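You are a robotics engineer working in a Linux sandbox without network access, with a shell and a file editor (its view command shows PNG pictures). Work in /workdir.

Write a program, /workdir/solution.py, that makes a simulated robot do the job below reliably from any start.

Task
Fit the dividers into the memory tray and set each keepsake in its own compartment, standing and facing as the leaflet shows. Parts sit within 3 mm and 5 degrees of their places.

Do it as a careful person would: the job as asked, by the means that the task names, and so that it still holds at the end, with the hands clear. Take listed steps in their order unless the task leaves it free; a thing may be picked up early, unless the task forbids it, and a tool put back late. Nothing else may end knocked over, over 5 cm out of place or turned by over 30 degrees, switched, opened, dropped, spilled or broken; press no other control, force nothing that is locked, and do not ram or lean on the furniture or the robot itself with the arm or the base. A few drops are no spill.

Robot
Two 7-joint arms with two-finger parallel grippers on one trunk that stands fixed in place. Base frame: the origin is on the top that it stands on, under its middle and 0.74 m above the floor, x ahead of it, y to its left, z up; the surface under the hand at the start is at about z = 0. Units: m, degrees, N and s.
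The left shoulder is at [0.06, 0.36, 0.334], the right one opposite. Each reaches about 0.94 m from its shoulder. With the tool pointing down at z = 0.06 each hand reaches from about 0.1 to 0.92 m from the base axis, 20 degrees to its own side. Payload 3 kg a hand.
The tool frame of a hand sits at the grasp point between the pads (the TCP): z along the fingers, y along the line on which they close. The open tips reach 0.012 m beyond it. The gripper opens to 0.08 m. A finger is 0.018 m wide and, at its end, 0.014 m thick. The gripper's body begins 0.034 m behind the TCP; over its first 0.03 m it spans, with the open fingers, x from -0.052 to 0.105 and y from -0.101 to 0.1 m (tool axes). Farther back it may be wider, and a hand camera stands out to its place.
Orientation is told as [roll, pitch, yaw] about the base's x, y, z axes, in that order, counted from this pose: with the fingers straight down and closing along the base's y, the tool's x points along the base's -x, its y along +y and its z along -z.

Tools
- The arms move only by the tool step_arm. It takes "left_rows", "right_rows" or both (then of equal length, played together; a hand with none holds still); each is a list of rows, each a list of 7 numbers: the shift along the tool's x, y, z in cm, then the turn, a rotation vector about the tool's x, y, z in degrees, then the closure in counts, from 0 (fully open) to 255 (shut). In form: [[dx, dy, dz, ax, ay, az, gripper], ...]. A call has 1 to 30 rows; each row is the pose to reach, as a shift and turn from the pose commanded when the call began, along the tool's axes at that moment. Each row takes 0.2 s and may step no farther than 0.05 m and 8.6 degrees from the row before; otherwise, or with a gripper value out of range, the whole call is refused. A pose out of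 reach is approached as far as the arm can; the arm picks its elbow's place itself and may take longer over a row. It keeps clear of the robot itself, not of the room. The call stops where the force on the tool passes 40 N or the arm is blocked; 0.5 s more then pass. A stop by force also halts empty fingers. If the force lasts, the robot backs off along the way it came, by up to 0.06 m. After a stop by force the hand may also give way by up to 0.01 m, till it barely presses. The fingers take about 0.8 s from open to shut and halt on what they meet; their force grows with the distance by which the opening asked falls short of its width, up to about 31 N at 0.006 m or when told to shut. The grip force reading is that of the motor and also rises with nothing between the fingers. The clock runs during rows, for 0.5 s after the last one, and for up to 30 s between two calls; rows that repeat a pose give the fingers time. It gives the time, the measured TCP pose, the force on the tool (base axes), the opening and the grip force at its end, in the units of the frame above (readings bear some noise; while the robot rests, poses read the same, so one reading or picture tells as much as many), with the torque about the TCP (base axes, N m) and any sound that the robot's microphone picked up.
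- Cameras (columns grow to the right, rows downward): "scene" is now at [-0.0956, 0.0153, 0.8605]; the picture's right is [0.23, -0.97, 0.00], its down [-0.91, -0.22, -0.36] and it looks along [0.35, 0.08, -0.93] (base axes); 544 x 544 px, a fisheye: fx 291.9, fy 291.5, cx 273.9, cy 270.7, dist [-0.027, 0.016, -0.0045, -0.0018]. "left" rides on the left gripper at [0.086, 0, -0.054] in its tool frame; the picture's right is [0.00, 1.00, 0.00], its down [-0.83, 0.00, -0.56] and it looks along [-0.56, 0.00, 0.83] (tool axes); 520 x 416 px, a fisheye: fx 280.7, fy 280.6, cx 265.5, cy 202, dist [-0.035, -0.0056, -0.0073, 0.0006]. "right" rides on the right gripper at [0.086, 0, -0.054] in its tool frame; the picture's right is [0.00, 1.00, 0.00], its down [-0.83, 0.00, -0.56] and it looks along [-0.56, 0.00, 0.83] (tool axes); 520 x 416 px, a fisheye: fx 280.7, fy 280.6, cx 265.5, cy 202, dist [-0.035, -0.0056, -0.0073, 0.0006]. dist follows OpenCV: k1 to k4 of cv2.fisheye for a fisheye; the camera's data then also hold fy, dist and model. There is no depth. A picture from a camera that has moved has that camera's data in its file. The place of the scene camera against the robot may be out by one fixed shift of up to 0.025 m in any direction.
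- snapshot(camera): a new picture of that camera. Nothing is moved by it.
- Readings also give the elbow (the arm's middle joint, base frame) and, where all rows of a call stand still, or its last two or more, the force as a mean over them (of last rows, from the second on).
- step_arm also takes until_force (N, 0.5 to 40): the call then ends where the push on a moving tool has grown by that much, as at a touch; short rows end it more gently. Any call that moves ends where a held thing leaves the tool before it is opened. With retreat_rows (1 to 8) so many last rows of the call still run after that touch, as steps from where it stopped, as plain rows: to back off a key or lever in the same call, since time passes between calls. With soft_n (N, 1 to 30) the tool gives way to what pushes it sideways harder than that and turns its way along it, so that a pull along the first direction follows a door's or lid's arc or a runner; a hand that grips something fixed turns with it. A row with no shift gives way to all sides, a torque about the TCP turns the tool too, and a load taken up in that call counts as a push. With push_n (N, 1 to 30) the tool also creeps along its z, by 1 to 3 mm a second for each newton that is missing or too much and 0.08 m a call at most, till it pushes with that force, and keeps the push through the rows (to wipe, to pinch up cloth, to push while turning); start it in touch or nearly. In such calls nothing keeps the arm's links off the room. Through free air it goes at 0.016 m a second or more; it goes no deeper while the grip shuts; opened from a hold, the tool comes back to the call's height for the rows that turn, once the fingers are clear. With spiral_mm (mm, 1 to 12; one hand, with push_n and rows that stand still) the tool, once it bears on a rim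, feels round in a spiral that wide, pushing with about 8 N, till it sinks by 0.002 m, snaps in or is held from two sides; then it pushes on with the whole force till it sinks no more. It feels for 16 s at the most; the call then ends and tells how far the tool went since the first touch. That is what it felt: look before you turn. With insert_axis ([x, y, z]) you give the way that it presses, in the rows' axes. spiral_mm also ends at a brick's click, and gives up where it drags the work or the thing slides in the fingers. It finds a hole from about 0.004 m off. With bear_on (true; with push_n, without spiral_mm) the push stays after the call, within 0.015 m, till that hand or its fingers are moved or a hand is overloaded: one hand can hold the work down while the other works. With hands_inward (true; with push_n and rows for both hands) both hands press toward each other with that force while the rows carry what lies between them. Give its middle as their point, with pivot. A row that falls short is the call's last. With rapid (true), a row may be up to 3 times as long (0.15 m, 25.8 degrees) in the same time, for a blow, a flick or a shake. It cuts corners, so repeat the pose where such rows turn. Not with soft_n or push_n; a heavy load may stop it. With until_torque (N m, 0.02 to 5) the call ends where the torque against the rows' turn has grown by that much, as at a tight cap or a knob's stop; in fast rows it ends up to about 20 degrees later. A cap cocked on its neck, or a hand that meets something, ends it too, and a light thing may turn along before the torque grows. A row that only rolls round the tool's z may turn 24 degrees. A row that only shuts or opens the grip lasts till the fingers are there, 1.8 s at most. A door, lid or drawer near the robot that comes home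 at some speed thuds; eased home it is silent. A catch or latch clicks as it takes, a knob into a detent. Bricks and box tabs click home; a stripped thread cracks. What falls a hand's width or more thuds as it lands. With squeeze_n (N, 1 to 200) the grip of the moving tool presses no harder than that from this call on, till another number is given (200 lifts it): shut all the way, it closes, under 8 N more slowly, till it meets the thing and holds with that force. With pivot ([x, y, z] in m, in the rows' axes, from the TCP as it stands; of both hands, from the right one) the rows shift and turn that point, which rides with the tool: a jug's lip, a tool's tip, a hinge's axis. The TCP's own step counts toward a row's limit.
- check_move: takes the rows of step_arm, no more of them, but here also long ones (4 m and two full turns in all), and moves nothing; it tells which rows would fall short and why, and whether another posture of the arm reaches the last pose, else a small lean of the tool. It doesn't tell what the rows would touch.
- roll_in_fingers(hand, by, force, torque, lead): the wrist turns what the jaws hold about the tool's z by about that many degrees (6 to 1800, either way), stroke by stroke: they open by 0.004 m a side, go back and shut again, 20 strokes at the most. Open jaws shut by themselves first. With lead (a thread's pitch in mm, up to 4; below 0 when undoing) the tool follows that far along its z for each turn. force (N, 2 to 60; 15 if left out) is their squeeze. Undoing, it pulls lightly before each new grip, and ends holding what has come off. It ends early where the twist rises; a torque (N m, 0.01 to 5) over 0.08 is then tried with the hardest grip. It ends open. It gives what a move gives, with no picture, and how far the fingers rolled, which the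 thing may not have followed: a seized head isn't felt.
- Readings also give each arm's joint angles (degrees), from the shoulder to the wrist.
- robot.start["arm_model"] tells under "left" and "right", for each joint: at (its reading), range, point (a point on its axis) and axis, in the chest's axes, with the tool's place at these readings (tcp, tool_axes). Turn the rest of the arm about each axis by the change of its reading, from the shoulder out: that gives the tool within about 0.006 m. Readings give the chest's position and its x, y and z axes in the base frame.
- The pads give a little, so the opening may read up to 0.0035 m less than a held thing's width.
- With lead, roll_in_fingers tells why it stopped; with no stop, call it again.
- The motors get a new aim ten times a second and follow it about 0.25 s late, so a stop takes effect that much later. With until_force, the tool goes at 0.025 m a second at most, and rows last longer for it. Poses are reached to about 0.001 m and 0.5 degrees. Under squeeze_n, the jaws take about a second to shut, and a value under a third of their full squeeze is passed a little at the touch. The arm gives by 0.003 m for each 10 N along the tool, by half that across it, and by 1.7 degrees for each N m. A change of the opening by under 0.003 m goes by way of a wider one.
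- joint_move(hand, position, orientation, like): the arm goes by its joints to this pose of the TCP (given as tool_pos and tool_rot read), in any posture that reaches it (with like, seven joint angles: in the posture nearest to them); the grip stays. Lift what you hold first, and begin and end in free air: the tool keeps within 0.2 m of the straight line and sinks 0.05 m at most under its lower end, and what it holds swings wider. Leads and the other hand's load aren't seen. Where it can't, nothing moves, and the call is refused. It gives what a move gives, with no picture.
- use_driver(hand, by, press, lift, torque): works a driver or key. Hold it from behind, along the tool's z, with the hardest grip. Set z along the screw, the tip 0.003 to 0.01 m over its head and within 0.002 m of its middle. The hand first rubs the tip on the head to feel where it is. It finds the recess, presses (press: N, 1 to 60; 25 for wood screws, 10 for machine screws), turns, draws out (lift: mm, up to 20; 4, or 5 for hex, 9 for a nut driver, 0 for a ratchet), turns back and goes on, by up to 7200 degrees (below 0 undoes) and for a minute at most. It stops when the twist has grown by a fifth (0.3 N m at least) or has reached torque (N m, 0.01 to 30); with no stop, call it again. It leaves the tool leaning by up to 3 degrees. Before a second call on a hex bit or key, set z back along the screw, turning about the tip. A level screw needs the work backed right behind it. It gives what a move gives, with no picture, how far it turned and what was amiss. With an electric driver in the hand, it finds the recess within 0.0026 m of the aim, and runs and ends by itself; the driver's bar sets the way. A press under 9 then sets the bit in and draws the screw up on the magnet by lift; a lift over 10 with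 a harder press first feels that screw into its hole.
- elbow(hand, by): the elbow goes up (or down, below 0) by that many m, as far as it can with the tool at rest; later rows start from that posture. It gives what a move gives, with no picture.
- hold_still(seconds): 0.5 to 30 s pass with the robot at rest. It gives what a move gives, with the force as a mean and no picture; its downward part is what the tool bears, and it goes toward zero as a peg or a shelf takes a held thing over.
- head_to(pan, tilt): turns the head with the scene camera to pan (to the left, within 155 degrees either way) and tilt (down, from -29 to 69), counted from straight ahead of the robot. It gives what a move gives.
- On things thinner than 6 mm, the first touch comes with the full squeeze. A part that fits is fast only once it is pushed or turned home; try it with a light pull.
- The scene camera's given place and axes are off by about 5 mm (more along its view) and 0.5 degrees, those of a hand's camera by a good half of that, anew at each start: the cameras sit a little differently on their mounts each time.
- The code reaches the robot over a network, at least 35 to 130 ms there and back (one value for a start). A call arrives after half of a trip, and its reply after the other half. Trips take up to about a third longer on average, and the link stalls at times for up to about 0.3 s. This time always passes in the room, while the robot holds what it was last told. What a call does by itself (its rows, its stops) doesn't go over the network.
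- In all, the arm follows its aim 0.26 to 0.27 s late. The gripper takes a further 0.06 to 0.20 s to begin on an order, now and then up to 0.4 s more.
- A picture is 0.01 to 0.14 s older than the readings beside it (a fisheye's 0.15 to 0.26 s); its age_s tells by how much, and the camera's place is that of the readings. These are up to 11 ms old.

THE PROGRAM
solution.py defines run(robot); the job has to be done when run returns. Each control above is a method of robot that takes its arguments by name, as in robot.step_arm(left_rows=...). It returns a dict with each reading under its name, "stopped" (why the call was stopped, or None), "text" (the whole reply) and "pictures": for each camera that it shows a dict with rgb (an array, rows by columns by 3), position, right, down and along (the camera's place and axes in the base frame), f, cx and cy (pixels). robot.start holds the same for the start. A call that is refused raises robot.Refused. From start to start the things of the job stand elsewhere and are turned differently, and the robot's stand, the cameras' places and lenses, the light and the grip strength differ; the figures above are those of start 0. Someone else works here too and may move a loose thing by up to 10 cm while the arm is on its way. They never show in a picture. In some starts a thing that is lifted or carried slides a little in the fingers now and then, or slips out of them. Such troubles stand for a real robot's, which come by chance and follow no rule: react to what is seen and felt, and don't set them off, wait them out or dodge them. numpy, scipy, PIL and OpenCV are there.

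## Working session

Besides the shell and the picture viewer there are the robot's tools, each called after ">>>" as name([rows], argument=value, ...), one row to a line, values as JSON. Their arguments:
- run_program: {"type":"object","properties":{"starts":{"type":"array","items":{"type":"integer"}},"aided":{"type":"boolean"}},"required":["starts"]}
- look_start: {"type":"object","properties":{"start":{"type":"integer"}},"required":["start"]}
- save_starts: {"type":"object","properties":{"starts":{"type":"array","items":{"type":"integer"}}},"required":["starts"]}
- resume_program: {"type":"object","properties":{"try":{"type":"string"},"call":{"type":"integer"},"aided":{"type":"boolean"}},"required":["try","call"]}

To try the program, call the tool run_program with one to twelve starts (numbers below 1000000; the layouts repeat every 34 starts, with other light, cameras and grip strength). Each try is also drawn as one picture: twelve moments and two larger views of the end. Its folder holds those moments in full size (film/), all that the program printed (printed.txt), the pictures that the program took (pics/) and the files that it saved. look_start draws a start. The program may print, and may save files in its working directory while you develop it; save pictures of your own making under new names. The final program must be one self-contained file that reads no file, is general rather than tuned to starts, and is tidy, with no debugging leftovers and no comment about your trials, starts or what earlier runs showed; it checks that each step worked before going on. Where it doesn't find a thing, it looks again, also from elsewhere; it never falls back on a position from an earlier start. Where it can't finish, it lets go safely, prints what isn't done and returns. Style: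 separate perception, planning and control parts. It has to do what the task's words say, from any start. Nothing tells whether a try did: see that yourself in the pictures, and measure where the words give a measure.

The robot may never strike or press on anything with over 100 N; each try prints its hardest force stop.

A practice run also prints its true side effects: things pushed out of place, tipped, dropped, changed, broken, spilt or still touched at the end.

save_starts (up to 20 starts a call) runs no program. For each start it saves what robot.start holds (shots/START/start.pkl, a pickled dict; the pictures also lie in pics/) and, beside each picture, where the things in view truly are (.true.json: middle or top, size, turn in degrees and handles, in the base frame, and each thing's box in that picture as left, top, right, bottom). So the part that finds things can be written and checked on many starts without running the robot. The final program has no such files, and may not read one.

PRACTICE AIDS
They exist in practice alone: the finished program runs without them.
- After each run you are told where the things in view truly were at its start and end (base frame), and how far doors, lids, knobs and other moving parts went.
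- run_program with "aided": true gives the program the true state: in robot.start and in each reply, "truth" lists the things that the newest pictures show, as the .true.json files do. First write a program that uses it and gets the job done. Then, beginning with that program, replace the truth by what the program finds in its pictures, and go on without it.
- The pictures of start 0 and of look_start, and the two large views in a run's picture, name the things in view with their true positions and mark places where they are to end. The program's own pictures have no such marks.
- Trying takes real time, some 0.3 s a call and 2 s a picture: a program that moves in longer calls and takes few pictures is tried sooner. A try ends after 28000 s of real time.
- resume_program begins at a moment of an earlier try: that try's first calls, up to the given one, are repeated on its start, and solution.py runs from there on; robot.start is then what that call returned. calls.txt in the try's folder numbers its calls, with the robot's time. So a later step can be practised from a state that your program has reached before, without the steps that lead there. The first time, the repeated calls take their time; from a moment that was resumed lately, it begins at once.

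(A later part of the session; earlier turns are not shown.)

```bash
cd /workdir; cat runs/038_start405/printed.txt; cat dev/t_dig.py; ls runs/038_start405 runs/038_start405/pics | tail -30; tail -60 runs/038_start405/calls.txt | cut -c1-200
```

```text
star: no hand can get at it
pail: it isn't where it was
star: no hand can get at it
Not done: star
from load import *
for f in sorted(glob.glob('/workdir/runs/036*/rec.pkl'))[int(sys.argv[1])::2]:
    L=pickle.load(open(f,'rb')); i=snaps(L)[-1]; sc,v=at(L,i); pl=Planner(sc); out=[]
    part=[p for p in sc.parts if p.pose is None][-1]
    part.pose=tpose([t for t in truth_at(L,i) if t['name']==NAMES[part.name]][0])
    for k in range(5):
        t=time.time(); m=pl.next_move(part); t=round(time.time()-t)
        if m is None:
            mo=pl.way_out(part); w=pl.touching(part,0,0,{h:PARKED for h in HANDS})
            out.append(f'drag {mo is not None} {w is not None} T{t}')
            if mo is None or w is None: break
            part.pose=mo@part.pose; continue
        out.append(f'{m.part.name} {m.final} c{m.cost:.0f} {(m.hold[:3,3]*1000).round()} T{t}')
        m.part.pose=m.place.frame; m.part.fitted=m.final
        if m.final: break
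    for d in sc.parts[2:5]:
        if not d.fitted:
            m=pl.next_move(d); out.append('refit '+(f'c{m.cost:.0f} {(m.hold[:3,3]*1000).round()}' if m else 'NONE'))
    print(f[14:26],' | '.join(out),flush=True)
657_left.json
657_left.png
659_left.json
659_left.png
664_left.json
664_left.png
667_left.json
667_left.png
674_left.json
674_left.png
678_left.json
678_left.png
681_left.json
681_left.png
685_left.json
685_left.png
688_left.json
688_left.png
691_left.json
691_left.png
694_left.json
694_left.png
697_left.json
697_left.png
700_left.json
700_left.png
703_left.json
703_left.png
706_left.json
706_left.png
594 846.3 s snapshot
595 847.8 s step_arm
596 849.2 s step_arm
597 851.0 s joint_move
598 852.2 s step_arm
599 852.4 s snapshot
600 852.7 s check_move
601 854.1 s step_arm
602 854.2 s snapshot
603 856.5 s step_arm
604 856.6 s snapshot
605 857.6 s step_arm
606 858.9 s step_arm
607 860.9 s step_arm
608 862.4 s step_arm
609 862.5 s snapshot
610 865.1 s joint_move
611 866.7 s step_arm
612 866.8 s snapshot
613 868.6 s step_arm
614 871.1 s step_arm
615 872.5 s step_arm
616 875.1 s step_arm
617 876.5 s step_arm
618 878.2 s step_arm
619 878.3 s snapshot
620 880.1 s joint_move
621 881.3 s step_arm
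622 881.5 s snapshot
623 883.3 s joint_move
624 884.6 s step_arm
625 884.7 s snapshot
626 886.6 s step_arm
627 888.0 s joint_move
628 889.2 s step_arm
629 889.4 s snapshot
630 891.7 s joint_move
631 892.9 s step_arm
632 893.0 s snapshot
633 894.4 s joint_move
634 895.7 s step_arm
635 895.8 s snapshot
636 897.3 s joint_move
637 898.5 s step_arm
638 898.6 s snapshot
639 900.1 s joint_move
640 901.4 s step_arm
641 901.5 s snapshot
642 903.7 s joint_move
643 905.0 s step_arm
644 905.1 s snapshot
645 906.5 s joint_move
646 907.8 s step_arm
647 907.9 s snapshot
648 909.4 s joint_move
649 910.6 s step_arm
650 910.7 s snapshot
651 912.2 s step_arm
652 914.1 s joint_move
653 915.8 s joint_move
```

```bash
cd /workdir; cat src/b_kit.py; sed -n 1,60p src/b_robot.py
```

```text
# ======================================================================================
# The kit
# ======================================================================================

# Colours of upward faces as a camera without a colour cast sees them beside the mat.
PAINTS = {
    "mat": (61, 80, 101), "walnut": (90, 68, 51), "lining": (184, 172, 150), "slot": (45, 34, 24),
    "pink": (174, 128, 143), "card": (70, 92, 124), "beech": (152, 128, 100), "oak": (100, 76, 55),
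    "paper": (165, 160, 155), "white": (180, 176, 168), "navy": (42, 62, 108), "sky": (105, 134, 161),
    "sea": (67, 109, 117), "sand": (156, 136, 111), "orange": (148, 88, 56), "dusk": (70, 55, 66),
    "glow": (144, 98, 70), "yellow": (177, 148, 47), "red": (145, 48, 51), "teal": (40, 88, 90),
    "green": (62, 108, 62), "purple": (46, 30, 70), "brass": (106, 93, 56), "needle": (42, 44, 48),
    "glass": (134, 117, 90), "cork": (108, 82, 58), "hidden": (0, 0, 0),
}
PAINT_NAMES = list(PAINTS)
MAT, PAPER, HIDDEN = map(PAINT_NAMES.index, ("mat", "paper", "hidden"))

PITCH = 62          # from one compartment to the next, mm
FLOOR, RIM = 10, 34  # heights of the tray's floor and of its rim and fitted dividers, mm
DEPTH = RIM - FLOOR
SLOT_WIDTH, SLOT_DEPTH = 4.8, 4.6
END_IN_SLOT = 4     # so far a fitted divider reaches into either slot, mm
GROOVES = (-84, -42, 0, 42, 84)   # across the holder, mm
GROOVE_FLOOR, RIB_TOP = 6, 15
SHIFT_ALLOWED, TURN_ALLOWED = 3 * MM, 5   # how far from its place a part may sit


def print_on(paint, outline, height, layer=1):
    """A flat print on a top face."""
    return paint, prism(outline, height - 0.5, height + 0.03 * layer)


def rectangle(x, y):
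    return list(product(x, y))


def tray_solid(slots):
    half, deep = SLOT_WIDTH / 2, SLOT_DEPTH
    pieces = [("lining", box((-122, 122), (-91, 91), (0, FLOOR))),
              print_on("pink", rectangle((-58, -4), (35, 89)), FLOOR),
              print_on("card", rectangle((66, 120), (-89, -35)), FLOOR)]
    for s in (-1, 1):
        pieces += [("walnut", box((-135, 135), (91 * s, 104 * s), (0, RIM))),
                   ("walnut", box((122 * s, 135 * s), (-91, 91), (0, RIM)))]
        if slots:
            pieces += [("slot", box((x - half, x + half), (90.97 * s, (91 + deep) * s), (FLOOR, RIM + 0.03)))
                       for x in (-PITCH, 0, PITCH)]
            pieces += [("slot", box((121.97 * s, (122 + deep) * s), (y - half, y + half), (FLOOR, RIM + 0.03)))
                       for y in (-PITCH / 2, PITCH / 2)]
    return Solid(*pieces, spacing=3)


def divider_solid(length, notches, whole, notched):
    """A strip that is whole over one range of heights and notched over the other."""
    ends = [-length / 2, *(x + side for x in notches for side in (-2.4, 2.4)), length / 2]
    teeth = [("beech", box(ends[i:i + 2], (-2, 2), notched)) for i in range(0, len(ends), 2)]
    return Solid(("beech", box((-length / 2, length / 2), (-2, 2), whole)), *teeth, spacing=2)


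def holder_solid(loaded):
    pieces = [("oak", box((-60, 60), (y + 2.5 * s, y + 9 * s), (GROOVE_FLOOR, RIB_TOP)))
              for y in GROOVES for s in (-1, 1)]
    if loaded:
        pieces += [("beech", box((-95, 95), (y - 2, y + 2), (GROOVE_FLOOR, GROOVE_FLOOR + 24))) for y in GROOVES]
    return Solid(("oak", box((-60, 60), (-100, 100), (0, GROOVE_FLOOR))), *pieces, spacing=4)


def photo_solid(frame_paint, x, y, bands):
    """A framed photo of half sizes x and y; bands are (paint, lower edge, upper edge)."""
    return Solid((frame_paint, box((-x, x), (-y, y), (1.4, 17.3))),
                 print_on("white", rectangle((2 - x, x - 2), (2 - y, y - 2)), 17.8),
                 *(print_on(paint, rectangle((4.5 - x, x - 4.5), edges), 17.8, 2) for paint, *edges in bands))


def pointed(paint, angles, tip, root, spread, bottom, top):
    """Kites from the middle outward, such as the points of a star."""
    def at(radius, angle):
        return radius * np.cos(np.radians(angle)), radius * np.sin(np.radians(angle))
    return [(paint, prism([(0, 0), at(root, a - spread), at(tip, a), at(root, a + spread)], bottom, top))
            for a in angles]


HALF_HEART = [(0, -15.5), (4.5, -10.3), (13.5, -2.5), (17.3, 2.5), (19, 8), (17.8, 13), (14.3, 16.3),
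              (9, 17.4), (4, 15.5), (0, 10)]

TRAY = tray_solid(slots=True)
HOLDER, LOADED_HOLDER = holder_solid(loaded=False), holder_solid(loaded=True)
LEAFLET = Solid(("paper", np.vstack([box((-210, 210), (-96, 96), (0,)), box((-210, 210), (38, 42), (265,))])),
                spacing=10)
LONG_DIVIDER = divider_solid(252, (-PITCH, 0, PITCH), whole=(0, 12), notched=(12, 24))
SHORT_DIVIDER = divider_solid(190, (-PITCH / 2, PITCH / 2), whole=(12, 24), notched=(0, 12))

# The keepsakes as they show in pictures, where their lowest millimetre is lost in shadow.
BEACH_PHOTO = photo_solid("navy", 21.8, 16.8, [("sand", -12.3, -7), ("sea", -7, 2), ("sky", 2, 12.3)])
SUNSET_PHOTO = photo_solid("orange", 16.8, 21.8, [("dusk", -17.3, -3), ("glow", -3, 9), ("dusk", 9, 17.3)])
STAR = Solid(*pointed("yellow", range(90, 450, 72), 20, 10.8, 36, 1.3, 16.5))
HEART = Solid(*(("red", prism([(s * x, y) for x, y in HALF_HEART], 0.5, 16.5)) for s in (-1, 1)))
COMPASS = Solid(("brass", lathe((17.8, 0.8), (17.8, 15.4), (16.6, 17))), print_on("white", circle(15.1), 17),
                *pointed("needle", range(0, 360, 90), 14.3, 3.3, 45, 16.5, 17.06))
BOAT = Solid(("teal", prism([(-20.5, 0), (20.5, 0), *rectangle((-10, 10), (-10.7, 10.7))], 1.3, 14)),
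             ("white", box((-8, 8), (-6, 6), (14, 23.2))), ("teal", lathe((3, 23.2), (3, 30.7), sides=10)))
HUT = Solid(("green", np.vstack([box((-14.9, 14.9), (-13.8, 13.8), (1.1, 22.8)), box((0,), (-13.8, 13.8), (33.6,))])),
            ("white", box((-5, 5), (-14, 14), (1.1, 19))))
PAIL = Solid(("purple", lathe((12.4, 0.6), (16.4, 27.4))))
BOTTLE = Solid(("glass", lathe((12.2, 0.6), (12.4, 24.1), (7, 31))),
               ("glass", lathe((6.8, 31), (6.8, 36), sides=16)),
               ("cork", lathe((5.7, 36), (6.1, 41.6), sides=16)))
LIGHTHOUSE = Solid(("white", lathe((13, 0.7), (12, 8.2), sides=16)),
                   ("red", lathe((12, 8.2), (11.2, 16.2), sides=16)),
                   ("white", lathe((11.2, 16.2), (9.7, 32), sides=16)),
                   ("white", lathe((11, 32), (11, 34.2), sides=16)),
                   ("red", lathe((5.5, 34.2), (5.5, 40.6), sides=12)),
                   ("red", lathe((7.8, 40.6), (0.2, 46.8), sides=12)))

ROUND = 45   # the period of a round thing: the steps in which grips on it are tried


@dataclass(frozen=True)
class Grip:
    """A way to hold a thing, in its own frame (mm): the pads close along y turned by angle."""
    width: float
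    tips: float      # height of the fingertips over the thing's base
    angle: float = 0
    x: float = 0
    y: float = 0
    cost: float = 0  # of a grip that is only second best


@dataclass(eq=False)
class Thing:
    name: str
    solid: Solid
    period: int = 360    # the turn after which it looks the same
    pose: np.ndarray = None

    @property
    def centre(self):
        return apply(self.pose, self.solid.centre)

    @property
    def stands(self):
        return tilt_of(self.pose) < (15 if self.solid.is_long else 6)

    def covers(self, point, margin=0.0):
        """Whether a point lies over the thing, or within the margin of it."""
        return np.all(np.abs(apply(inverse(self.pose), point)[:2]) < self.solid.high[:2] + margin)

    def alike(self, frame):
        """The poses that can't be told from this one."""
        return [frame @ flat_pose(0, 0, angle) for angle in range(0, 360, self.period)]

    def turned_like(self, frame, model):
        """The pose that can't be told from the frame and is nearest to the model."""
        angle = yaw_of(inverse(frame) @ model)
        return frame @ flat_pose(0, 0, angle if self.period == ROUND else angle - wrap(angle, self.period))


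@dataclass(eq=False)
class Part(Thing):
    place: np.ndarray = None    # in the tray's frame
    grips: tuple = ()
    draggable: bool = False     # it is squat and has a level top, by which the fingertips can drag it
    warm_patch: np.ndarray = None   # points of a photo's print that are warmer in colour than those opposite
    fitted: bool = False
    last_place: np.ndarray = field(default_factory=lambda: np.array([0.35, 0.0, 0.0]))   # while its pose is unknown

    def lose(self):
        self.last_place, self.pose, self.fitted = self.centre, None, False

    @property
    def is_divider(self):
        return self.solid in (LONG_DIVIDER, SHORT_DIVIDER)

    def face_up(self, frame):
        """The pose, or the one turned over if that is more upright and the part is the same on both faces."""
        if self.solid in (STAR, HEART) and tilt_of(frame) > 90:
            return frame @ pose((0, 0, 2 * self.solid.centre[2]), turn("y", 180))
        return frame


def leaflet_steps():
    """The parts, in the order in which the leaflet has them fitted."""
    def part(name, solid, period, column, row, *grips, yaw=0, **traits):
        place = flat_pose(column * PITCH * MM, row * PITCH * MM, yaw, FLOOR * MM)
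        if 180 % period:
            grips += tuple(replace(grip, angle=grip.angle + 180) for grip in grips)
        return Part(name, solid, period, place=place, grips=grips, **traits)

    def along_top(*places):
        return [Grip(4, tips, x=x, cost=cost + more)
                for x, cost in places for tips, more in ((11, 0), (17, 7), (20, 12))]

    long_grips = along_top((0, 0), (-40, 2), (40, 3), (-93, 5), (93, 6))
    short_grips = along_top((-8, 0), (-62, 3), (62, 5))
    return [
        *(part("long divider", LONG_DIVIDER, 180, 0, row, *long_grips) for row in (0.5, -0.5)),
        *(part("short divider", SHORT_DIVIDER, 180, column, 0, *short_grips, yaw=90) for column in (-1, 0, 1)),
        part("beach photo", BEACH_PHOTO, 360, -1.5, 1, Grip(34, 7), Grip(44, 7, 90, cost=0.5), draggable=True,
             warm_patch=box(range(-12, 13, 2), (-11, -9.5, -8), [17.8]) * MM),
        part("star", STAR, 72, 0.5, 1, Grip(35, 6.5, y=2.5), draggable=True),
        part("lighthouse", LIGHTHOUSE, ROUND, 1.5, 1, Grip(22, 16), Grip(22, 26, cost=5)),
        part("boat", BOAT, 180, -1.5, 0, Grip(12, 16), Grip(16, 16, 90, cost=1), Grip(21.4, 7, cost=1),
             Grip(12, 18.2, cost=3), Grip(6, 26, cost=8)),
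        part("compass", COMPASS, 90, -0.5, 0, *(Grip(36, 6.5, angle) for angle in (0, 30, 60)), draggable=True),
        part("heart", HEART, 360, 0.5, 0, Grip(33, 6.5, 41, -3.3, 3.8), Grip(33, 6.5, -41, 3.3, 3.8),
             Grip(38, 6.5, 90, y=7, cost=1), Grip(33, 6.5, y=1, cost=2), draggable=True),
        part("beach hut", HUT, 180, 1.5, 0, Grip(28, 26), Grip(30, 12, 90, cost=6)),
        part("sand bottle", BOTTLE, ROUND, -1.5, -1, Grip(24.6, 9), Grip(13.6, 31.5, cost=5)),
        part("sunset photo", SUNSET_PHOTO, 360, -0.5, -1, Grip(34, 7, 90), Grip(44, 7, cost=0.5), draggable=True,
             warm_patch=box(range(-2, 11), (4, 5.5, 7), [17.8]) * MM),
        part("pail", PAIL, ROUND, 0.5, -1, Grip(33, 18.5), draggable=True),
    ]


# ======================================================================================
# The robot's body
# ======================================================================================

SHOULDER = np.array([0.06, -0.36, 0.334])   # of the right arm; the left one is its mirror image
UPPER_ARM, FOREARM, WRIST_TO_TCP = np.array([[0.0825, 0, 0.316], [-0.0825, 0, 0.384], [-0.088, 0, 0.207]])
MIRROR = {"left": np.diag([1.0, -1, 1, 1]), "right": np.eye(4)}
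JOINT_LOW = np.array([-164, -99, -164, 6, -164, -33, -209])
JOINT_HIGH = np.array([164, 99, 164, 174, 164, 179, 119])
PARKED = np.array([0.0, -30, 0, 90, 0, 120, 0])
TURNED_IN = np.array([80.0, -8, -50, 55, 0, 130, 0])   # the shoulder's narrow side is then toward the other arm
DOWN = pose(rotation=np.diag([-1.0, 1, -1]))   # the tool's axes at roll, pitch and yaw 0
TIP = 0.012                                    # the fingertips' reach beyond the TCP
FULL_OPENING = 0.08
PAD_WIDTH = 18                                 # mm

STAND = Solid(("hidden", lathe((51, 0), (51, 43))), ("hidden", box((-46, 33), (-30, 30), (43, 93))),
              ("hidden", box((-105, 73), (-26, 26), (93, 111))),
              ("hidden", np.vstack([prism(circle(20, (0, 0), 8), 111, 112),
                                    prism(circle(28, (-150, 0), 8), 780, 781)])),
              *(("hidden", prism([(x, side * 360 + s * y) for x, y in ((-95, 55), (-40, 95), (90, 95), (135, 40))
                                  for s in (-1, 1)], 0, 25)) for side in (-1, 1)),
              *(("hidden", prism(circle(68, (60, side * 360), 12), 25, 140)) for side in (-1, 1)), spacing=6)
FINGERS = {side: Solid(("hidden", box((-9, 9), (0, 14 * side), (-10, 12))),
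                       ("hidden", np.vstack([box((-9, 9), (5 * side, 14 * side), (-10,)),
                                             box((-11, 11), (13 * side, 26 * side), (-26, -34))])))
           for side in (-1, 1)}
PALM = Solid(("hidden", box((-24, 24), (-101, 101), (-34, -95))),
             ("hidden", box((-53, -24), (-24, 24), (-45, -85))),
             *(("hidden", np.array([(x, y, z) for x, z in outline for y in (-half, half)], float))
               for half, outline in ((15, [(93, -49), (108, -69), (88, -85), (71, -65)]),
                                     (8, [(24, -90), (24, -104), (80, -70), (85, -80)]))), spacing=4)

# Balls that cover each link, from the foot to the hand: x, y, z and radius in the link's frame, mm.
LINK_BALLS = [np.array(balls) * MM for balls in (
    [(0, 0, -300, 75), (-75, 0, -290, 95), (0, 0, -240, 68), (0, 0, -175, 62), (0, 0, -110, 64)],
    [(0, -55, 0, 66), (0, 55, 0, 66)],
    [(0, 0, 100, 64), (0, 0, 175, 60), (20, 0, 250, 62), (82, -50, 316, 62), (82, 50, 316, 62)],
    [(-65, 0, 70, 62), (-82, 0, 150, 58)],
    [(0, 0, -170, 62), (0, -65, -90, 45), (0, 65, -90, 45), (0, -65, 0, 58), (0, 65, 0, 58)],
    [(-10, 0, 0, 58), (-88, 0, -30, 55), (-88, 0, 30, 50)],
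    [(0, 0, -130, 48), (0, -65, -130, 30), (0, 65, -130, 30), (45, 0, -85, 20), (85, 0, -62, 30),
     (-33, 0, -66, 27), *((0, y, -62, 30) for y in (-78, -39, 0, 39, 78)), (0, -30, -18, 20), (0, 30, -18, 20)])]
BALL_LINK = np.concatenate([[link] * len(balls) for link, balls in enumerate(LINK_BALLS)])
BALL_RADIUS = np.vstack(LINK_BALLS)[:, 3]
WRIST_LINK = 4
GRIPPER_BALLS = 10   # the last so many cover what PALM and FINGERS describe more closely

# The robot keeps these balls round the gripper at least so far from the axis of either arm's column.
ENVELOPE = np.array([(x, side * y, z, radius) for side in (-1, 1) for x, y, z, radius in (
    (0, 82, -46, 26), (0, 86, -95, 22), (-35, 10, -82, 23), (-40, 13, -48, 17), (106, 11, -67, 7),
    (13, 39, 7, 9), (-13, 39, 7, 9))]) * MM
COLUMN_RADIUS = 0.1


def link_frames(hand, joints):
    """The frames of the links that carry balls, the tool last, for one posture or many."""
    q = np.moveaxis(np.asarray(joints, float), -1, 0)
```

```bash
cd /workdir; cat dev/load.py; sed -n 480,768p src/c_perception.py
```

```text
import pickle,sys,time,glob,os,json
sys.path.insert(0,'/workdir/dev')
for f in sorted(glob.glob('/workdir/src/*.py')): exec(compile(open(f).read(),f,'exec'))
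from cam import save,tile
from truth_all import truth
np.set_printoptions(suppress=True,linewidth=160,precision=4)
SH={'memory tray':TRAY,'long divider':LONG_DIVIDER,'short divider':SHORT_DIVIDER,'beach photo block':BEACH_PHOTO,'yellow star':STAR,'toy lighthouse':LIGHTHOUSE,'toy boat':BOAT,'brass compass':COMPASS,'toy beach hut':HUT,'sand bottle':BOTTLE,'sunset photo block':SUNSET_PHOTO,'toy pail':PAIL,'heart keepsake':HEART,'tray leaflet':LEAFLET,'divider holder':HOLDER}
SYM={'yellow star':72,'toy lighthouse':1,'toy boat':180,'brass compass':90,'toy beach hut':180,'sand bottle':1,'toy pail':1,'long divider':180,'short divider':180,'divider holder':180}
def tpose(t): return flat_pose(*t['centre'][:2],t['yaw'],t['foot_top_z'][0])
def toolof(st,h): return pose(st[h+'_tool_pos'],Rotation.from_euler('xyz',st[h+'_tool_rot'],degrees=True).as_matrix()@np.diag([-1.,1,-1]))
NOB=np.zeros((0,4))
def overlay(v,items,crop=None,zoom=3,gain=1.3,scene=()):
    im=np.clip(v.rgb*gain,0,255).astype(np.uint8)
    o=np.zeros(2)
    if crop is not None:
        c,r=crop; c=v.project(np.array(c)).round().astype(int); o=c-r
        im=cv2.copyMakeBorder(im,400,400,400,400,0)[max(0,o[1]+400):o[1]+400+2*r,max(0,o[0]+400):o[0]+400+2*r]
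        if im.shape[:2]!=(2*r,2*r): im=np.zeros((2*r,2*r,3),np.uint8)
    im=cv2.resize(im,None,fx=zoom,fy=zoom,interpolation=cv2.INTER_CUBIC)
    for k,(s,f) in enumerate(items):
        ol=Outline(v,s,f,list(scene)); P=ol.points[ol.match(f,2)[1]]
        for p in v.project(apply(f,P)): cv2.circle(im,tuple((((p-o+.5)*zoom-.5)*16).astype(int)),11,[(0,255,0),(255,0,255)][k%2],-1,cv2.LINE_AA,4)
    return im
def balls_of(st,own=None): return body_balls({h:st[h+'_joint angles'] for h in HANDS},own)
def draw(v,items,zoom=2,gain=1.2):
    im=cv2.resize(np.clip(v.rgb*gain,0,255).astype(np.uint8),None,fx=zoom,fy=zoom,interpolation=cv2.INTER_CUBIC)
    for s,f in items:
        for p in v.project(apply(f,s.edge_points)): cv2.circle(im,tuple((((p+.5)*zoom-.5)*16).astype(int)),7,(0,255,0),-1,cv2.LINE_AA,4)
    return im
NAMES={'beach photo':'beach photo block','star':'yellow star','lighthouse':'toy lighthouse','boat':'toy boat','compass':'brass compass','heart':'heart keepsake','beach hut':'toy beach hut','sand bottle':'sand bottle','sunset photo':'sunset photo block','pail':'toy pail','long divider':'long divider','short divider':'short divider','tray':'memory tray','leaflet':'tray leaflet'}
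def rec(run):
    f=glob.glob(f'/workdir/runs/{int(run):03d}_*/rec.pkl')[0]; return pickle.load(open(f,'rb'))
def snaps(L): return [i for i,(n,k,r) in enumerate(L) if n=='snapshot']
def at(L,i):
    """scene and view as they were at snapshot i"""
    n,k,r=L[i]; name=k['camera']; sc=Scene(); cam=Camera()
    b=r.get('belief')
    if b:
        sc.table=Table(*b['table']); cam=Camera(*b['camera'])
        for t,p in zip((sc.tray,sc.holder,sc.leaflet,*sc.parts),b['poses']): t.pose=p
        for p,f in zip(sc.parts,b['fitted']): p.fitted=f
    st={}
    for _,_,q in L[:i+1]:
        if isinstance(q,dict): st.update(q)
    hand=(toolof(st,name),st[name+'_grip_width']) if name in HANDS else ()
    return sc,View(r['pictures'][name],cam,sc.table,balls_of(st,name),*hand)
def pics(L,idx,n=3,name='m',gain=1.2):
    ims=[]
    for i in idx:
        im=np.clip(list(L[i][2]['pictures'].values())[0]['rgb']*gain,0,255).astype(np.uint8)
        im=cv2.resize(im,(520,416)).copy(); cv2.putText(im,str(i),(5,15),0,0.5,(255,255,0)); ims.append(im)
    save(name,tile(ims,n))
def recs(pat):
    return [(os.path.basename(os.path.dirname(f)),pickle.load(open(f,'rb'))) for f in sorted(glob.glob(f'/workdir/runs/{pat}*/rec.pkl'))]
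def truth_at(L,i):
    return L[i][2].get('truth') or []
def true_error(part,t,tray):
    """error of a truth entry against the part's place: x,y,z mm in the place's frame, yaw"""
    P=flat_pose(*tray['centre'][:2],tray['yaw'])@part.place
    T=flat_pose(*t['centre'][:2],t['yaw'],t['foot_top_z'][0])@pose((0,-0.0019 if part.name=='star' else 0,0))
    e=inverse(P)@T
    return e[:3,3]*1000,(0 if part.period==ROUND else wrap(yaw_of(e),part.period)),t.get('tilt',0)
def judge(T):
    tray=[t for t in T if t['name']=='memory tray'][0]; out=[]
    for p in leaflet_steps():
        c=[true_error(p,t,tray) for t in T if t['name']==NAMES[p.name]]
        if not c: out.append(p.name[:7]+' ?'); continue
        e,y,tl=min(c,key=lambda q:np.linalg.norm(q[0]))
        bad=np.hypot(*e[:2])>2.6 or abs(y)>4.4 or abs(e[2])>1.5 or tl>3
        out.append(('!!' if bad else '')+f"{p.name[:7]} {e[0]:.1f},{e[1]:.1f}"+(f",z{e[2]:.0f}" if abs(e[2])>.6 else '')+(f" {y:.0f}°" if abs(y)>.9 else '')+(f" t{tl}" if tl else ''))
    return ' | '.join(out)
    sure = best.edge_share > 0.45 if best.clarity > 2 else best.clarity > 0.3 and best.edge_share * best.visible > 0.55
    return best.pose if sure else None


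class Held:
    """A part in the fingers. Its edges as they looked when it was gripped show how it has slid since."""

    def __init__(self, view, solid, frame, scene):
        self.solid, tool = solid, view.tool
        before = frame  # dbg
        frame, _ = fit_edges([view], solid, frame, scene, GRIPPING, flat_pose(0, 0, yaw_of(tool)), (4, 2.5, 2))
        print("  ref", ((frame - before)[:3, 3] @ tool[:3, :3] * 1000).round(1), round(wrap(yaw_of(frame) - yaw_of(before)), 1))  # dbg
        self.pose = inverse(tool) @ frame
        self.first = self.pose  # dbg
        outline = Outline(view, self.solid, frame, scene)
        pixels, found = outline.match(frame, 2)
        misses = np.sum((pixels - view.project(apply(frame, outline.points))) * outline.across, axis=1)
        self.bias = np.zeros(len(self.solid.edge_points))
        self.bias[outline.index] = misses * found

    def measure(self, view, scene):
        """Brings the part's pose in the tool's frame up to date; tells whether it could be made out."""
        tool, solid = view.tool, self.solid
        best = fit_edges([view], solid, tool @ self.pose, scene, SETTLING, tool, (2, 2), bias=self.bias)
        shares = [round(best[1], 2)]  # dbg
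        for scale in (1, 2.5, 1):
            voted = vote(view, solid, best[0], scene, scale * SLIDE_IN_FINGERS, tool, tool[:3, 3])
            slid = fit_edges([view], solid, voted, scene, 2 * SETTLING, tool, (3, 2, 2), bias=self.bias)
            best = slid if slid[1] > best[1] + 0.06 else best
            shares.append(round(slid[1], 2))  # dbg
            if best[1] > 0.75:
                break
        self.pose = inverse(tool) @ best[0]
        print("  held", ((apply(self.pose, solid.centre) - apply(self.first, solid.centre)) * 1000).round(1), rotation_vector(self.pose @ inverse(self.first)).round(1), *shares)  # dbg
        return best[1] > 0.3


def find_spots(view, scene, height=0.012):
    """The middles of spots on the table that are neither mat nor explained by the scene."""
    stride = 1 if view.tool is None else 2
    pixels, shape = view.grid(stride), view.rgb[::stride, ::stride].shape[:2]
    ground = view.ground(pixels, height)
    odd = view.table.holds(view.ground(pixels), 0.015) & (-view.rays(pixels)[:, 2] > 0.45)
    odd[odd] = view.paint_costs(pixels[odd], [MAT])[:, 0] > 0.7 * MISFIT
    known = np.zeros_like(odd)
    known[odd] = ~view.usable(pixels[odd]) | (view.trace(pixels[odd], scene)[1] != MAT)
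    odd = odd.reshape(shape) & ~ndimage.binary_dilation(known.reshape(shape), iterations=2)
    labels, count = ndimage.label(ndimage.binary_opening(ndimage.binary_closing(odd), np.ones((2, 2))))
    spots = []
    for label in 1 + np.flatnonzero(np.bincount(labels.ravel(), minlength=count + 1)[1:] >= 12):
        points = ground[labels.ravel() == label]
        if len(points) * (stride * view.pixel_size(points.mean(axis=0))) ** 2 > 1.2e-4:
            spots.append(points.mean(axis=0))
    return spots


def measure_table(view):
    """The extent of the mat in a picture from the head."""
    pixels = view.grid(2)
    shape = view.rgb[::2, ::2].shape[:2]
    mat = (view.paint_costs(pixels, [MAT])[:, 0] < 3) & view.usable(pixels)
    mat[mat] = view.trace(pixels[mat], [])[1] == MAT
    labels, _ = ndimage.label(ndimage.binary_opening(mat.reshape(shape)))
    areas = np.bincount(labels.ravel())
    points = view.ground(pixels[(labels.ravel() > 0) & (areas[labels.ravel()] > 150)])
    return Table(*np.percentile(points[:, :2], [0.1, 99.9], axis=0))


def seek(view, part, frame, scene, reach):
    """The best sighting of the part within reach of a pose; a standing keepsake may have been turned."""
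    yaws = [0] if part.period == ROUND or part.is_divider or tilt_of(frame) > 1 else range(0, part.period, 8)
    rough = search(view, part.solid, [frame @ flat_pose(0, 0, yaw) for yaw in yaws], scene, reach)
    sighting = max(sharpen(view, part.solid, guess, scene) for guess in (rough.pose, frame))
    return replace(sighting, pose=right_way_round([view], part, sighting.pose, frame))


def identify(view, part, frame, scene, reach):
    """The part's pose, if the view shows it within reach of this one; else None."""
    sighting = seek(view, part, frame, scene, reach)
    print("  see", part.name, (sighting.pose[:3, 3] * 1000).round(1), round(yaw_of(sighting.pose), 2), f"c{sighting.clarity:.1f} v{sighting.visible:.2f} e{sighting.edge_share:.2f}")  # dbg
    return sighting.pose if sighting.clarity > 0.3 and sighting.edge_share > 0.5 else None


class Scene:
    """Where the things are believed to be, and the ways to find that out from a view."""

    def __init__(self):
        self.table = Table()
        self.tray, self.holder = Thing("tray", TRAY), Thing("holder", HOLDER, 180)
        self.leaflet = Thing("leaflet", LEAFLET)
        self.parts = leaflet_steps()

    def solids(self, *without):
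        return [(thing.solid, thing.pose) for thing in (self.tray, self.holder, self.leaflet, *self.parts)
                if thing.pose is not None and thing not in without]

    def target(self, part):
        return self.tray.pose @ part.place

    def misfit(self, part):
        """How far a part is from its place, as a share of what is allowed. A divider can only stand too high."""
        error = inverse(self.target(part)) @ part.turned_like(part.pose, self.target(part))
        if part.is_divider:
            return (error[2, 3] + abs(error[2, 0]) * part.solid.high[0]) / SHIFT_ALLOWED
        return max(np.linalg.norm(error[:3, 3]) / SHIFT_ALLOWED, abs(yaw_of(error)) / TURN_ALLOWED)

    def in_compartment(self, part):
        return part.pose is not None and part.stands and difference(part.pose, self.target(part))[0] < 0.025

    def contents(self, thing):
        return [part for part in self.parts if part.pose is not None and thing.covers(part.pose[:3, 3])]

    def loose(self):
        """The keepsakes that are not in the tray."""
        return [part for part in self.parts if not part.is_divider and part not in self.contents(self.tray)]

    def neighbours(self, part):
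        """What may be taken away to get at a part: loose keepsakes, the nearest first, or a short divider."""
        if not part.is_divider and part not in self.loose():
            divider = self.divider_beside(part)
            return [divider] if divider.fitted else []
        near = {np.linalg.norm(loose.centre - part.centre): loose for loose in self.loose()
                if loose is not part and loose.pose is not None}
        return [near[distance] for distance in sorted(near) if distance < 0.14 + part.solid.radius]

    def divider_beside(self, keepsake):
        """The short divider next to a keepsake in the tray; of two, that on the side which is filled later."""
        dividers = [part for part in self.parts if part.solid is SHORT_DIVIDER]
        x = apply(inverse(self.tray.pose), keepsake.centre)[0]
        return next((divider for divider in dividers if divider.place[0, 3] > x), dividers[-1])

    def shift(self, thing, frame):
        """Moves the tray or the holder, with what is in it."""
        for part in self.contents(thing):
            part.pose = frame @ inverse(thing.pose) @ part.pose
        thing.pose = frame

    def in_sight(self, view, points):
        """Which of these points on the table the view shows well."""
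        pixels = view.project(points)
        depth, _, _ = view.trace(pixels, self.solids(*self.loose()))
        return (view.usable(pixels) & (depth > np.linalg.norm(points - view.origin, axis=1) - 0.04)
                & (-view.rays(pixels)[:, 2] > 0.5))

    def open_between(self, eye, point, *more):
        """Whether the line of sight is steep, and clear of the stand, the leaflet and more (solid, pose) pairs."""
        line = np.linspace(eye, point + 0.03 * unit(eye - point), 30)
        gaps = [solid.distance(apply(inverse(frame), line))
                for solid, frame in ((STAND, np.eye(4)), (LEAFLET, self.leaflet.pose), *more)]
        return np.min(gaps) > 0.008 and unit(eye - point)[2] > 0.5

    def open_points(self):
        """Points all over the mat, where it isn't covered by the robot or the leaflet."""
        points = self.table.points(0.03)
        gaps = [solid.distance(apply(inverse(frame), points + (0, 0, 0.005)))
                for solid, frame in ((LEAFLET, self.leaflet.pose), (STAND, np.eye(4)))]
        return points[np.min(gaps, axis=0) > 0.01]

    def suspects(self, view, part):
        """The spots in a view at which a lost part may lie."""
        under = np.array([*view.origin[:2], 0.02])
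        return Patch(view, under, 0, 0.0025, 0.36, self.solids(part)).suspects(part.solid, part.last_place)

    def confirm(self, view, part, reach):
        """Measures a part near where it is believed to be; tells whether it is there."""
        frame = identify(view, part, part.pose, self.solids(part), reach)
        if frame is not None:
            part.pose = frame
        return frame is not None

    def follow_tray(self, view, *more):
        """Measures the tray afresh; tells whether it is still about there."""
        others = [*self.solids(self.tray), *more]
        frame, share = fit_edges([view], TRAY, self.tray.pose, others, reaches=(4, 2.5, 2))
        if share < 0.7:
            found = sharpen(view, TRAY, search(view, TRAY, [self.tray.pose], others, 0.02).pose, others)
            frame, share = max((frame, share), (found.pose, found.edge_share), key=lambda fit: fit[1])
        print("  tray", (frame[:2, 3] * 1000).round(1), round(yaw_of(frame), 2), round(share, 2))  # dbg
        if share > 0.45:
            self.shift(self.tray, frame)
        return share > 0.45

    def track(self, view, thing):
        """Finds the tray or the holder in a picture from the head, after it may have been moved."""
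        others, before = self.solids(thing, *self.contents(thing)), thing.pose
        frames = [thing.pose @ flat_pose(0, 0, yaw) for yaw in range(-45, 46, 3)]
        self.shift(thing, search(view, thing.solid, frames, others, 0.12).pose)
        frame = sharpen(view, thing.solid, thing.pose, self.solids(thing)).pose
        self.shift(thing, before if np.all(np.less(difference(frame, before), (0.005, 2))) else frame)
        print("  track", thing.name, (frame[:2, 3] * 1000).round(1), round(yaw_of(frame), 1), np.round(difference(frame, before), 4))  # dbg

    def examine(self, view, part):
        """Measures a part that has been put in its place; tells whether it could be made out."""
        solid, others, place = part.solid, self.solids(part), part.turned_like(self.target(part), part.pose)
        spread = SLIDE_IN_SLOTS if part.is_divider else SLIDE_IN_COMPARTMENT
        voted = vote(view, solid, place, others, spread, place)
        frame, share = fit_edges([view], solid, voted, others, spread, place, (3, 2, 2))
        first = share  # dbg
        if part.is_divider:
            home, home_share = fit_edges([view], solid, place, others, PLAY_IN_SLOTS, place, (2, 2))
            if home_share > share - 0.12:
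                frame, share = home, home_share
        elif share < 0.78:
            found = seek(view, part, place, others, 0.015)
            if found.edge_share > share + 0.06:
                frame, share = found.pose, found.edge_share
        frame = right_way_round([view], part, frame, place)
        error = inverse(self.target(part)) @ part.turned_like(frame, self.target(part))  # dbg
        print("  error", part.name, (error[:3, 3] * 1000).round(1), rotation_vector(error).round(1), round(first, 2), round(share, 2))  # dbg
        if share > 0.6:
            part.pose = frame
        return share > 0.6

    def sweep(self, view, thing, centre, reach, yaws):
        """The best sighting of the thing, standing on the table within reach of a point."""
        others = self.solids(thing)
        sighting = search(view, thing.solid, [flat_pose(*centre[:2], yaw) for yaw in yaws], others, reach)
        x, y, yaw = *sighting.pose[:2, 3], yaw_of(sighting.pose)
        return search(view, thing.solid, [flat_pose(x, y, yaw + more) for more in range(-6, 7, 2)],
                      others, thing.solid.radius / 3)

    def find_furniture(self, view):
        """Finds the mat, the tray, the leaflet and the holder in a picture from the head."""
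        self.table = view.table = measure_table(view)
        self.tray.pose = self.leaflet.pose = self.holder.pose = None
        middle = (self.table.low + self.table.high) / 2
        tray = self.sweep(view, self.tray, middle, 0.5, range(0, 360, 8))
        self.tray.pose = sharpen(view, TRAY, tray.pose, self.solids()).pose
        back = self.table.high[0] - LEAFLET.high[1]
        self.leaflet.pose = max((self.sweep(view, self.leaflet, (back, y), 0.1, (-100, -90, -80))
                                 for y in np.arange(self.table.low[1] + 0.25, self.table.high[1] - 0.1, 0.2)),
                                key=lambda sighting: sighting.evidence).pose
        holder = self.sweep(view, Thing("holder", LOADED_HOLDER), middle, 0.6, range(0, 180, 8))
        self.holder.pose = sharpen(view, LOADED_HOLDER, holder.pose, self.solids()).pose

    def find_dividers(self, view):
        """Tells the long dividers in the holder from the short ones."""
        def length_gain(seat):
            patch = Patch(view, apply(seat, LONG_DIVIDER.centre), 0.05, 0.0028, 0.09, self.solids(*dividers))
            return patch.judge(LONG_DIVIDER, seat).evidence - patch.judge(SHORT_DIVIDER, seat).evidence

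        dividers = [part for part in self.parts if part.is_divider]
        seats = [self.holder.pose @ flat_pose(0, y * MM, 0, GROOVE_FLOOR * MM) for y in GROOVES]
        for divider, seat in zip(dividers, sorted(seats, key=length_gain, reverse=True)):
            divider.pose = seat

    def apparent_tray(self, view):
        """Where the tray seems to be to a camera that isn't quite where it is believed to be."""
        others = self.solids(self.tray)
        seen = self.sweep(view, self.tray, self.tray.pose[:3, 3], 0.05, [yaw_of(self.tray.pose)]).pose
        seen = vote(view, TRAY, seen, others, SEEMING, pivot=seen[:3, 3])
        return fit_edges([view], TRAY, seen, others, SLIDE_IN_SPACE, reaches=(4, 3, 2))[0]

    def align_hand(self, views):
        """Measures the tray and the mount of a hand's camera from several views; tells whether they agree."""
        apparent = [self.apparent_tray(view) for view in views]
        frame, share = fit_edges(views, TRAY, flat_pose(*apparent[0][:2, 3], yaw_of(apparent[0])),
                                 self.solids(self.tray), reaches=(6, 6, 4, 2.5, 2), apparent=apparent)
        print(len(views), "calibrated", round(share, 2), frame[:2, 3], round(yaw_of(frame), 2), views[0].camera.mount_error[:3, 3] * 1000, rotation_vector(views[0].camera.mount_error))  # dbg
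        self.tray.pose = frame
        return share > 0.75

    def align_head(self, view):
        """Corrects the place of the head's camera by the tray, as the hands have measured it."""
        for _ in range(2):
            view.camera.shift += self.tray.pose[:3, 3] - self.apparent_tray(view)[:3, 3]

    def survey(self, view):
        """Names the spots on the table, and so finds the loose keepsakes that the view shows."""
        def near(frame, point):
            return frame is not None and np.linalg.norm((frame[:3, 3] - point)[:2]) < 0.025

        loose = self.loose()
        others = self.solids(*loose)
        patches = [(spot, Patch(view, spot, 0.034, 0.0019, 0.014, others)) for spot in find_spots(view, others)]
        sightings = [[patch.best(part.solid, [flat_pose(*spot[:2], yaw) for yaw in range(0, part.period, 24)])
                      for part in loose] for spot, patch in patches]
        weights = np.array([sighting.evidence * (sighting.clarity > 0.15) for row in sightings for sighting in row])
        weights = weights.reshape(len(patches), len(loose))
        for row, column in zip(*linear_sum_assignment(weights, maximize=True)):
            part, sighting = loose[column], sightings[row][column]
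            frame = sighting.pose if weights[row, column] else None
            if frame is not None and view.tool is not None:
                frame = identify(view, part, frame, others, 0.004) if sighting.visible > 0.6 else None
            if frame is not None:
                for mistaken in loose:
                    if near(mistaken.pose, frame[:3, 3]):
                        mistaken.pose = None
                part.pose = frame
```

```bash
cd /workdir; cat src/e_control.py; ls runs/038_start405/pics/*.png | tr '\n' ' ' | sed 's#runs/038_start405/pics/##g'
```

```text
# ======================================================================================
# Control
# ======================================================================================

class Setback(Exception):
    """A step didn't go as it should."""


class Stuck(Setback):
    """Trying the step again at once would change nothing."""


class Slipped(Setback):
    """What the hand held has left it."""


class Jammed(Setback):
    """What the hand holds doesn't come free of the tray."""


class TrayMoved(Setback):
    """The tray isn't where it was believed to be."""


class Bumped(Setback):
    """The arm has met something where it should have been free."""


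JOINT_STRIDE = np.array([45, 35, 45, 45, 60, 60, 170])   # the most that one move by joints may cover
FINEST_SHIFT, FINEST_TURN = 1 * MM, 0.5                  # the steps in which the tool moves
SHUT = 255
EMPTY = 1.2 * MM   # shut fingers that are no wider hold nothing


class Arms:
    """Moves the robot and keeps its latest readings."""

    def __init__(self, robot):
        self.robot, self.readings = robot, dict(robot.start)
        self.closure = dict.fromkeys(HANDS, 0)
        self.aim = {hand: self.tool(hand) for hand in HANDS}   # the pose that rows count from
        self.loads = {}                                        # the outline of what a hand holds, in its frame

    def call(self, control, **arguments):
        try:
            reply = getattr(self.robot, control)(**arguments)
        except self.robot.Refused as refusal:
            raise Setback(f"{control} was refused: {refusal}") from refusal
        self.readings.update(reply)
        return reply

    def time(self):
        return self.readings["t"]

    def tool(self, hand):
        axes = Rotation.from_euler("xyz", self.readings[f"{hand}_tool_rot"], degrees=True).as_matrix()
        return pose(self.readings[f"{hand}_tool_pos"], axes) @ DOWN

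    def joints(self, hand):
        return np.array(self.readings[f"{hand}_joint angles"])

    def opening(self, hand):
        return self.readings[f"{hand}_grip_width"]

    def weight(self, hand):
        return -self.readings[f"{hand}_force"][2]

    def torque(self, hand):
        return np.array(self.readings[f"{hand}_moment"])

    def picture(self, camera):
        return self.call("snapshot", camera=camera)["pictures"][camera]

    def wait(self, seconds):
        self.call("hold_still", seconds=seconds)

    def _moved(self, hand, reply, aim):
        """Notes where a move ended, and that the fingers still hold their load; tells whether it was stopped."""
        stopped = bool(reply["stopped"])
        if stopped: print("   stop:", reply["stopped"][:110])  # dbg
        if stopped and hand in self.loads:
            self.wait(0.5)
        self.aim[hand] = self.tool(hand) if stopped else aim
        if hand in self.loads and self.opening(hand) < EMPTY:
            self.release(hand, 5 * MM)
            raise Slipped("it slipped out of the fingers")
        return stopped

    def _rows(self, hand, poses):
        shifts = [inverse(self.aim[hand]) @ frame for frame in poses]
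        return {f"{hand}_rows": [[*map(float, shift[:3, 3] * 100), *map(float, rotation_vector(shift)),
                                  self.closure[hand]] for shift in shifts]}

    def line(self, hand, target, step=0.03):
        """Poses along the straight way to the target."""
        shift = inverse(self.aim[hand]) @ target
        vector = np.array([*shift[:3, 3], *np.radians(rotation_vector(shift))])
        distance, angle = difference(self.aim[hand], target)
        count = int(np.clip(np.ceil(max(distance / step, angle / 7)), 1, 27))
        return [self.aim[hand] @ twist(vector * (k + 1) / count) for k in range(count)]

    def follow(self, hand, poses, **guards):
        """Goes through the poses; tells whether the tool was stopped on the way."""
        return self._moved(hand, self.call("step_arm", **self._rows(hand, poses), **guards), poses[-1])

    def move(self, hand, target, step=0.03, **guards):
        return self.follow(hand, self.line(hand, target, step), **guards)

    def glide(self, hand, target, step=0.03):
        """Goes straight to a pose in free air and comes to rest."""
        if self.follow(hand, [*self.line(hand, target, step), target, target]):
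            raise Bumped("the hand was stopped in free air")

    def feel(self, hand, target, step, force):
        """Goes toward a pose till the tool meets something; a touch counts only if it is felt twice."""
        return all(self.move(hand, target, pace, until_force=force) for pace in (step, step / 2))

    def trim(self, hand, target, point=(0, 0, 0)):
        """Corrects the tool by whole steps, till a point of it is as near as can be to where the target has it."""
        miss = inverse(self.tool(hand)) @ target
        angles = FINEST_TURN * np.round(rotation_vector(miss) / FINEST_TURN)
        rotation = Rotation.from_rotvec(angles, degrees=True).as_matrix()
        shift = FINEST_SHIFT * np.round((apply(miss, point) - rotation @ point) / FINEST_SHIFT)
        if np.linalg.norm(shift) > 0.012 or np.linalg.norm(angles) > 5:
            raise Setback("the hand didn't get where it was sent")
        if angles.any() or shift.any():
            self.glide(hand, self.aim[hand] @ pose(shift, rotation))
        self.aim[hand] = target

    def settle(self, hand, target, point=(0, 0, 0)):
        self.glide(hand, target)
        self.trim(hand, target, point)

    def can_reach(self, hand, target):
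        reply = self.call("check_move", **self._rows(hand, self.line(hand, target)))
        return not any("fall short" in key for key in reply)

    def preset(self, hand, opening):
        """Sets the opening for the rows to come."""
        self.closure[hand] = int(round(SHUT * (1 - min(opening / FULL_OPENING, 1))))

    def release(self, hand, opening):
        self.loads.pop(hand, None)
        self.preset(hand, opening)
        self.follow(hand, [self.aim[hand]])

    def let_go(self, hand, opening):
        """Opens the fingers at least so far, and farther while they still squeeze something."""
        for _ in range(3):
            self.release(hand, max(opening, self.opening(hand) + 2 * RELEASE_GAP))
            if self.readings[f"{hand}_grasp_force"] < 1:
                return

    def grip(self, hand, width, tolerance, load):
        """Shuts the fingers; tells whether they hold something of about that width."""
        self.release(hand, 0)
        if self.opening(hand) > EMPTY and abs(self.opening(hand) - width) < tolerance:
            self.loads[hand] = load
        return hand in self.loads

    def _stride(self, hand, joints):
        """Goes to a posture that is near: by the joints, or by rows where the robot declines that."""
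        tools = tool_at(hand, np.linspace(self.joints(hand), joints, 28)[1:])
        angles = Rotation.from_matrix((tools[-1] @ DOWN)[:3, :3]).as_euler("xyz", degrees=True)
        try:
            reply = self.call("joint_move", hand=hand, position=tools[-1][:3, 3].tolist(),
                              orientation=angles.tolist(), like=joints.tolist())
        except Setback:
            print("   joint_move refused", self.joints(hand), joints.round())  # dbg
            return self.follow(hand, tools)
        return self._moved(hand, reply, tools[-1])

    def travel(self, hand, path):
        """Goes through a list of postures."""
        for goal in path:
            start = self.joints(hand)
            strides = int(np.ceil(np.max((np.abs(goal - start) - 2) / JOINT_STRIDE)))
            for joints in np.linspace(start, goal, strides + 1)[1:]:
                if self._stride(hand, joints):
                    raise Bumped(f"the {hand} arm met something on its way")
                if apart(hand, self.joints(hand), joints) > 0.04:
                    self.aim[hand] = self.tool(hand)
                    raise Setback(f"the {hand} arm didn't get where it was sent")


class Pilot:
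    """Takes the arms about on planned paths, and gets views from the cameras."""

    def __init__(self, arms, scene, planner):
        self.arms, self.scene, self.planner = arms, scene, planner
        self.cameras = {name: Camera() for name in ("scene", *HANDS)}

    def look(self, name):
        picture = self.arms.picture(name)
        balls = body_balls({hand: self.arms.joints(hand) for hand in HANDS}, looking=name)
        hand = (self.arms.tool(name), self.arms.opening(name)) if name in HANDS else ()
        return View(picture, self.cameras[name], self.scene.table, balls, *hand)

    def travel(self, hand, joints):
        loads = [self.arms.loads.get(which, NO_LOAD) for which in (hand, other(hand))]
        for tries_left in (2, 1, 0):
            space = Space(self.scene, hand, self.arms.joints(other(hand)), *loads)
            path = space.path(self.arms.joints(hand), joints, seed=tries_left)
            try:
                if path is None:
                    raise Setback(f"there is no clear way for the {hand} arm")
                return self.arms.travel(hand, path)
            except Setback as setback:
                print("   travel:", setback)  # dbg
                if isinstance(setback, (Slipped, Bumped)) or not tries_left:
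                    raise

    def _is_at(self, hand, joints):
        return apart(hand, self.arms.joints(hand), joints) < 0.02

    def _has_room(self, hand, joints, idle):
        return Space(self.scene, hand, idle).gaps(joints[None])[0, 0] > 0.03

    def park(self, hand, joints=PARKED):
        """Takes an arm to a posture of rest; first the other one, if that is in the way."""
        if not self._is_at(hand, joints):
            if not self._has_room(other(hand), self.arms.joints(other(hand)), joints):
                self.travel(other(hand), PARKED)
            self.travel(hand, joints)

    def lower_first(self):
        return sorted(HANDS, key=lambda hand: self.arms.tool(hand)[2, 3])

    def _make_room(self, hand, joints, idle):
        """Takes the other arm out of the way of a posture, unless it rests out of the way already."""
        if not (self._is_at(other(hand), TURNED_IN) and self._has_room(hand, joints, TURNED_IN)):
            self.park(other(hand), idle)

    def hover(self, hand, stop):
        self.go(hand, stop.joints, stop.hover, stop.idle)

    def go(self, hand, joints, tool, idle=PARKED):
        """Takes the tool to a pose, with an idle arm out of the way; a pose that fails isn't planned again."""
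        try:
            if other(hand) not in self.arms.loads:
                self._make_room(hand, joints, idle)
            self.travel(hand, joints)
            self.arms.glide(hand, tool)
        except Setback as setback:
            if not isinstance(setback, Slipped):
                self.planner.refused.append((hand, tool))
            raise

    def rise(self, hand):
        """Draws the hand up from among the things on the table."""
        tool = self.arms.tool(hand)
        height = HEADROOM + 0.04 - tool[2, 3]
        if height > 0:
            self.arms.aim[hand] = tool
            self.arms.move(hand, raised(tool, height), 0.006, until_force=15)

    def overview(self):
        for hand in self.lower_first():
            self.park(hand)
        return self.look("scene")

    def view_of(self, point, distance, yaws, hands, leans=(0,)):
        """A view of a point from the handiest of these hands and headings; None if there is none."""
        tools = [viewpoint(point, distance, yaw, lean) for yaw, lean in product(yaws, leans)]
        tools = [tool for tool in tools if self.scene.open_between(apply(tool, CAMERA_PLACE), point)]
        for _ in range(3):
            (cost, tool, joints), hand = min(((self.planner.handiest(hand, tools, self.arms.joints(hand)), hand)
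                                              for hand in hands), key=lambda option: option[0][0])
            if cost > 7:
                break
            try:
                self.go(hand, joints, tool)
                return self.look(hand)
            except Setback as setback:
                print("   view:", setback)  # dbg
                if isinstance(setback, Bumped):
                    break
        return None
000_left.png 000_right.png 000_scene.png 007_scene.png 012_left.png 017_left.png 023_left.png 028_left.png 036_right.png 042_right.png 047_right.png 051_right.png 055_scene.png 060_left.png 069_right.png 073_right.png 084_right.png 091_right.png 113_right.png 118_right.png 121_right.png 125_right.png 136_right.png 143_right.png 163_right.png 168_right.png 171_right.png 174_right.png 186_right.png 197_right.png 213_right.png 218_right.png 221_right.png 224_right.png 235_right.png 246_right.png 262_right.png 266_right.png 270_right.png 273_right.png 283_right.png 294_right.png 313_left.png 317_left.png 320_left.png 324_left.png 330_left.png 333_left.png 335_left.png 342_left.png 348_left.png 351_left.png 355_left.png 363_left.png 366_left.png 368_left.png 374_left.png 381_right.png 384_right.png 389_right.png 395_right.png 398_right.png 401_right.png 408_right.png 414_right.png 417_right.png 422_right.png 433_right.png 436_right.png 439_right.png 447_right.png 454_left.png 457_left.png 462_left.png 467_left.png 470_left.png 472_left.png 477_left.png 480_left.png 484_left.png 489_left.png 494_left.png 497_left.png 500_left.png 506_left.png 510_left.png 514_left.png 519_left.png 525_left.png 528_left.png 530_left.png 538_left.png 545_right.png 548_right.png 553_right.png 558_right.png 561_right.png 564_right.png 572_right.png 579_left.png 582_left.png 587_left.png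 593_left.png 596_left.png 598_left.png 603_left.png 605_left.png 613_left.png 618_left.png 621_left.png 625_left.png 630_left.png 633_left.png 636_left.png 641_left.png 644_left.png 649_left.png 654_left.png 657_left.png 659_left.png 664_left.png 667_left.png 674_left.png 678_left.png 681_left.png 685_left.png 688_left.png 691_left.png 694_left.png 697_left.png 700_left.png 703_left.png 706_left.png 
```

```bash
cd /workdir; cat > /tmp/m.py <<'E'
import cv2,sys,glob,numpy as np
run=sys.argv[1]; ims=[]
for n in sys.argv[2:]:
    f=glob.glob(f'/workdir/runs/{run}/pics/{int(n):03d}_*.png')[0]
    im=cv2.resize(cv2.imread(f),(520,416)); cv2.putText(im,n,(5,15),0,0.5,(0,255,255)); ims.append(im)
while len(ims)%3: ims.append(ims[0]*0)
cv2.imwrite('/workdir/pics/m.png',np.vstack([np.hstack(ims[i:i+3]) for i in range(0,len(ims),3)]))
E
python /tmp/m.py 038_start405 348 351 355 363 366 368 374 381 384
```

```text
(no output)
```

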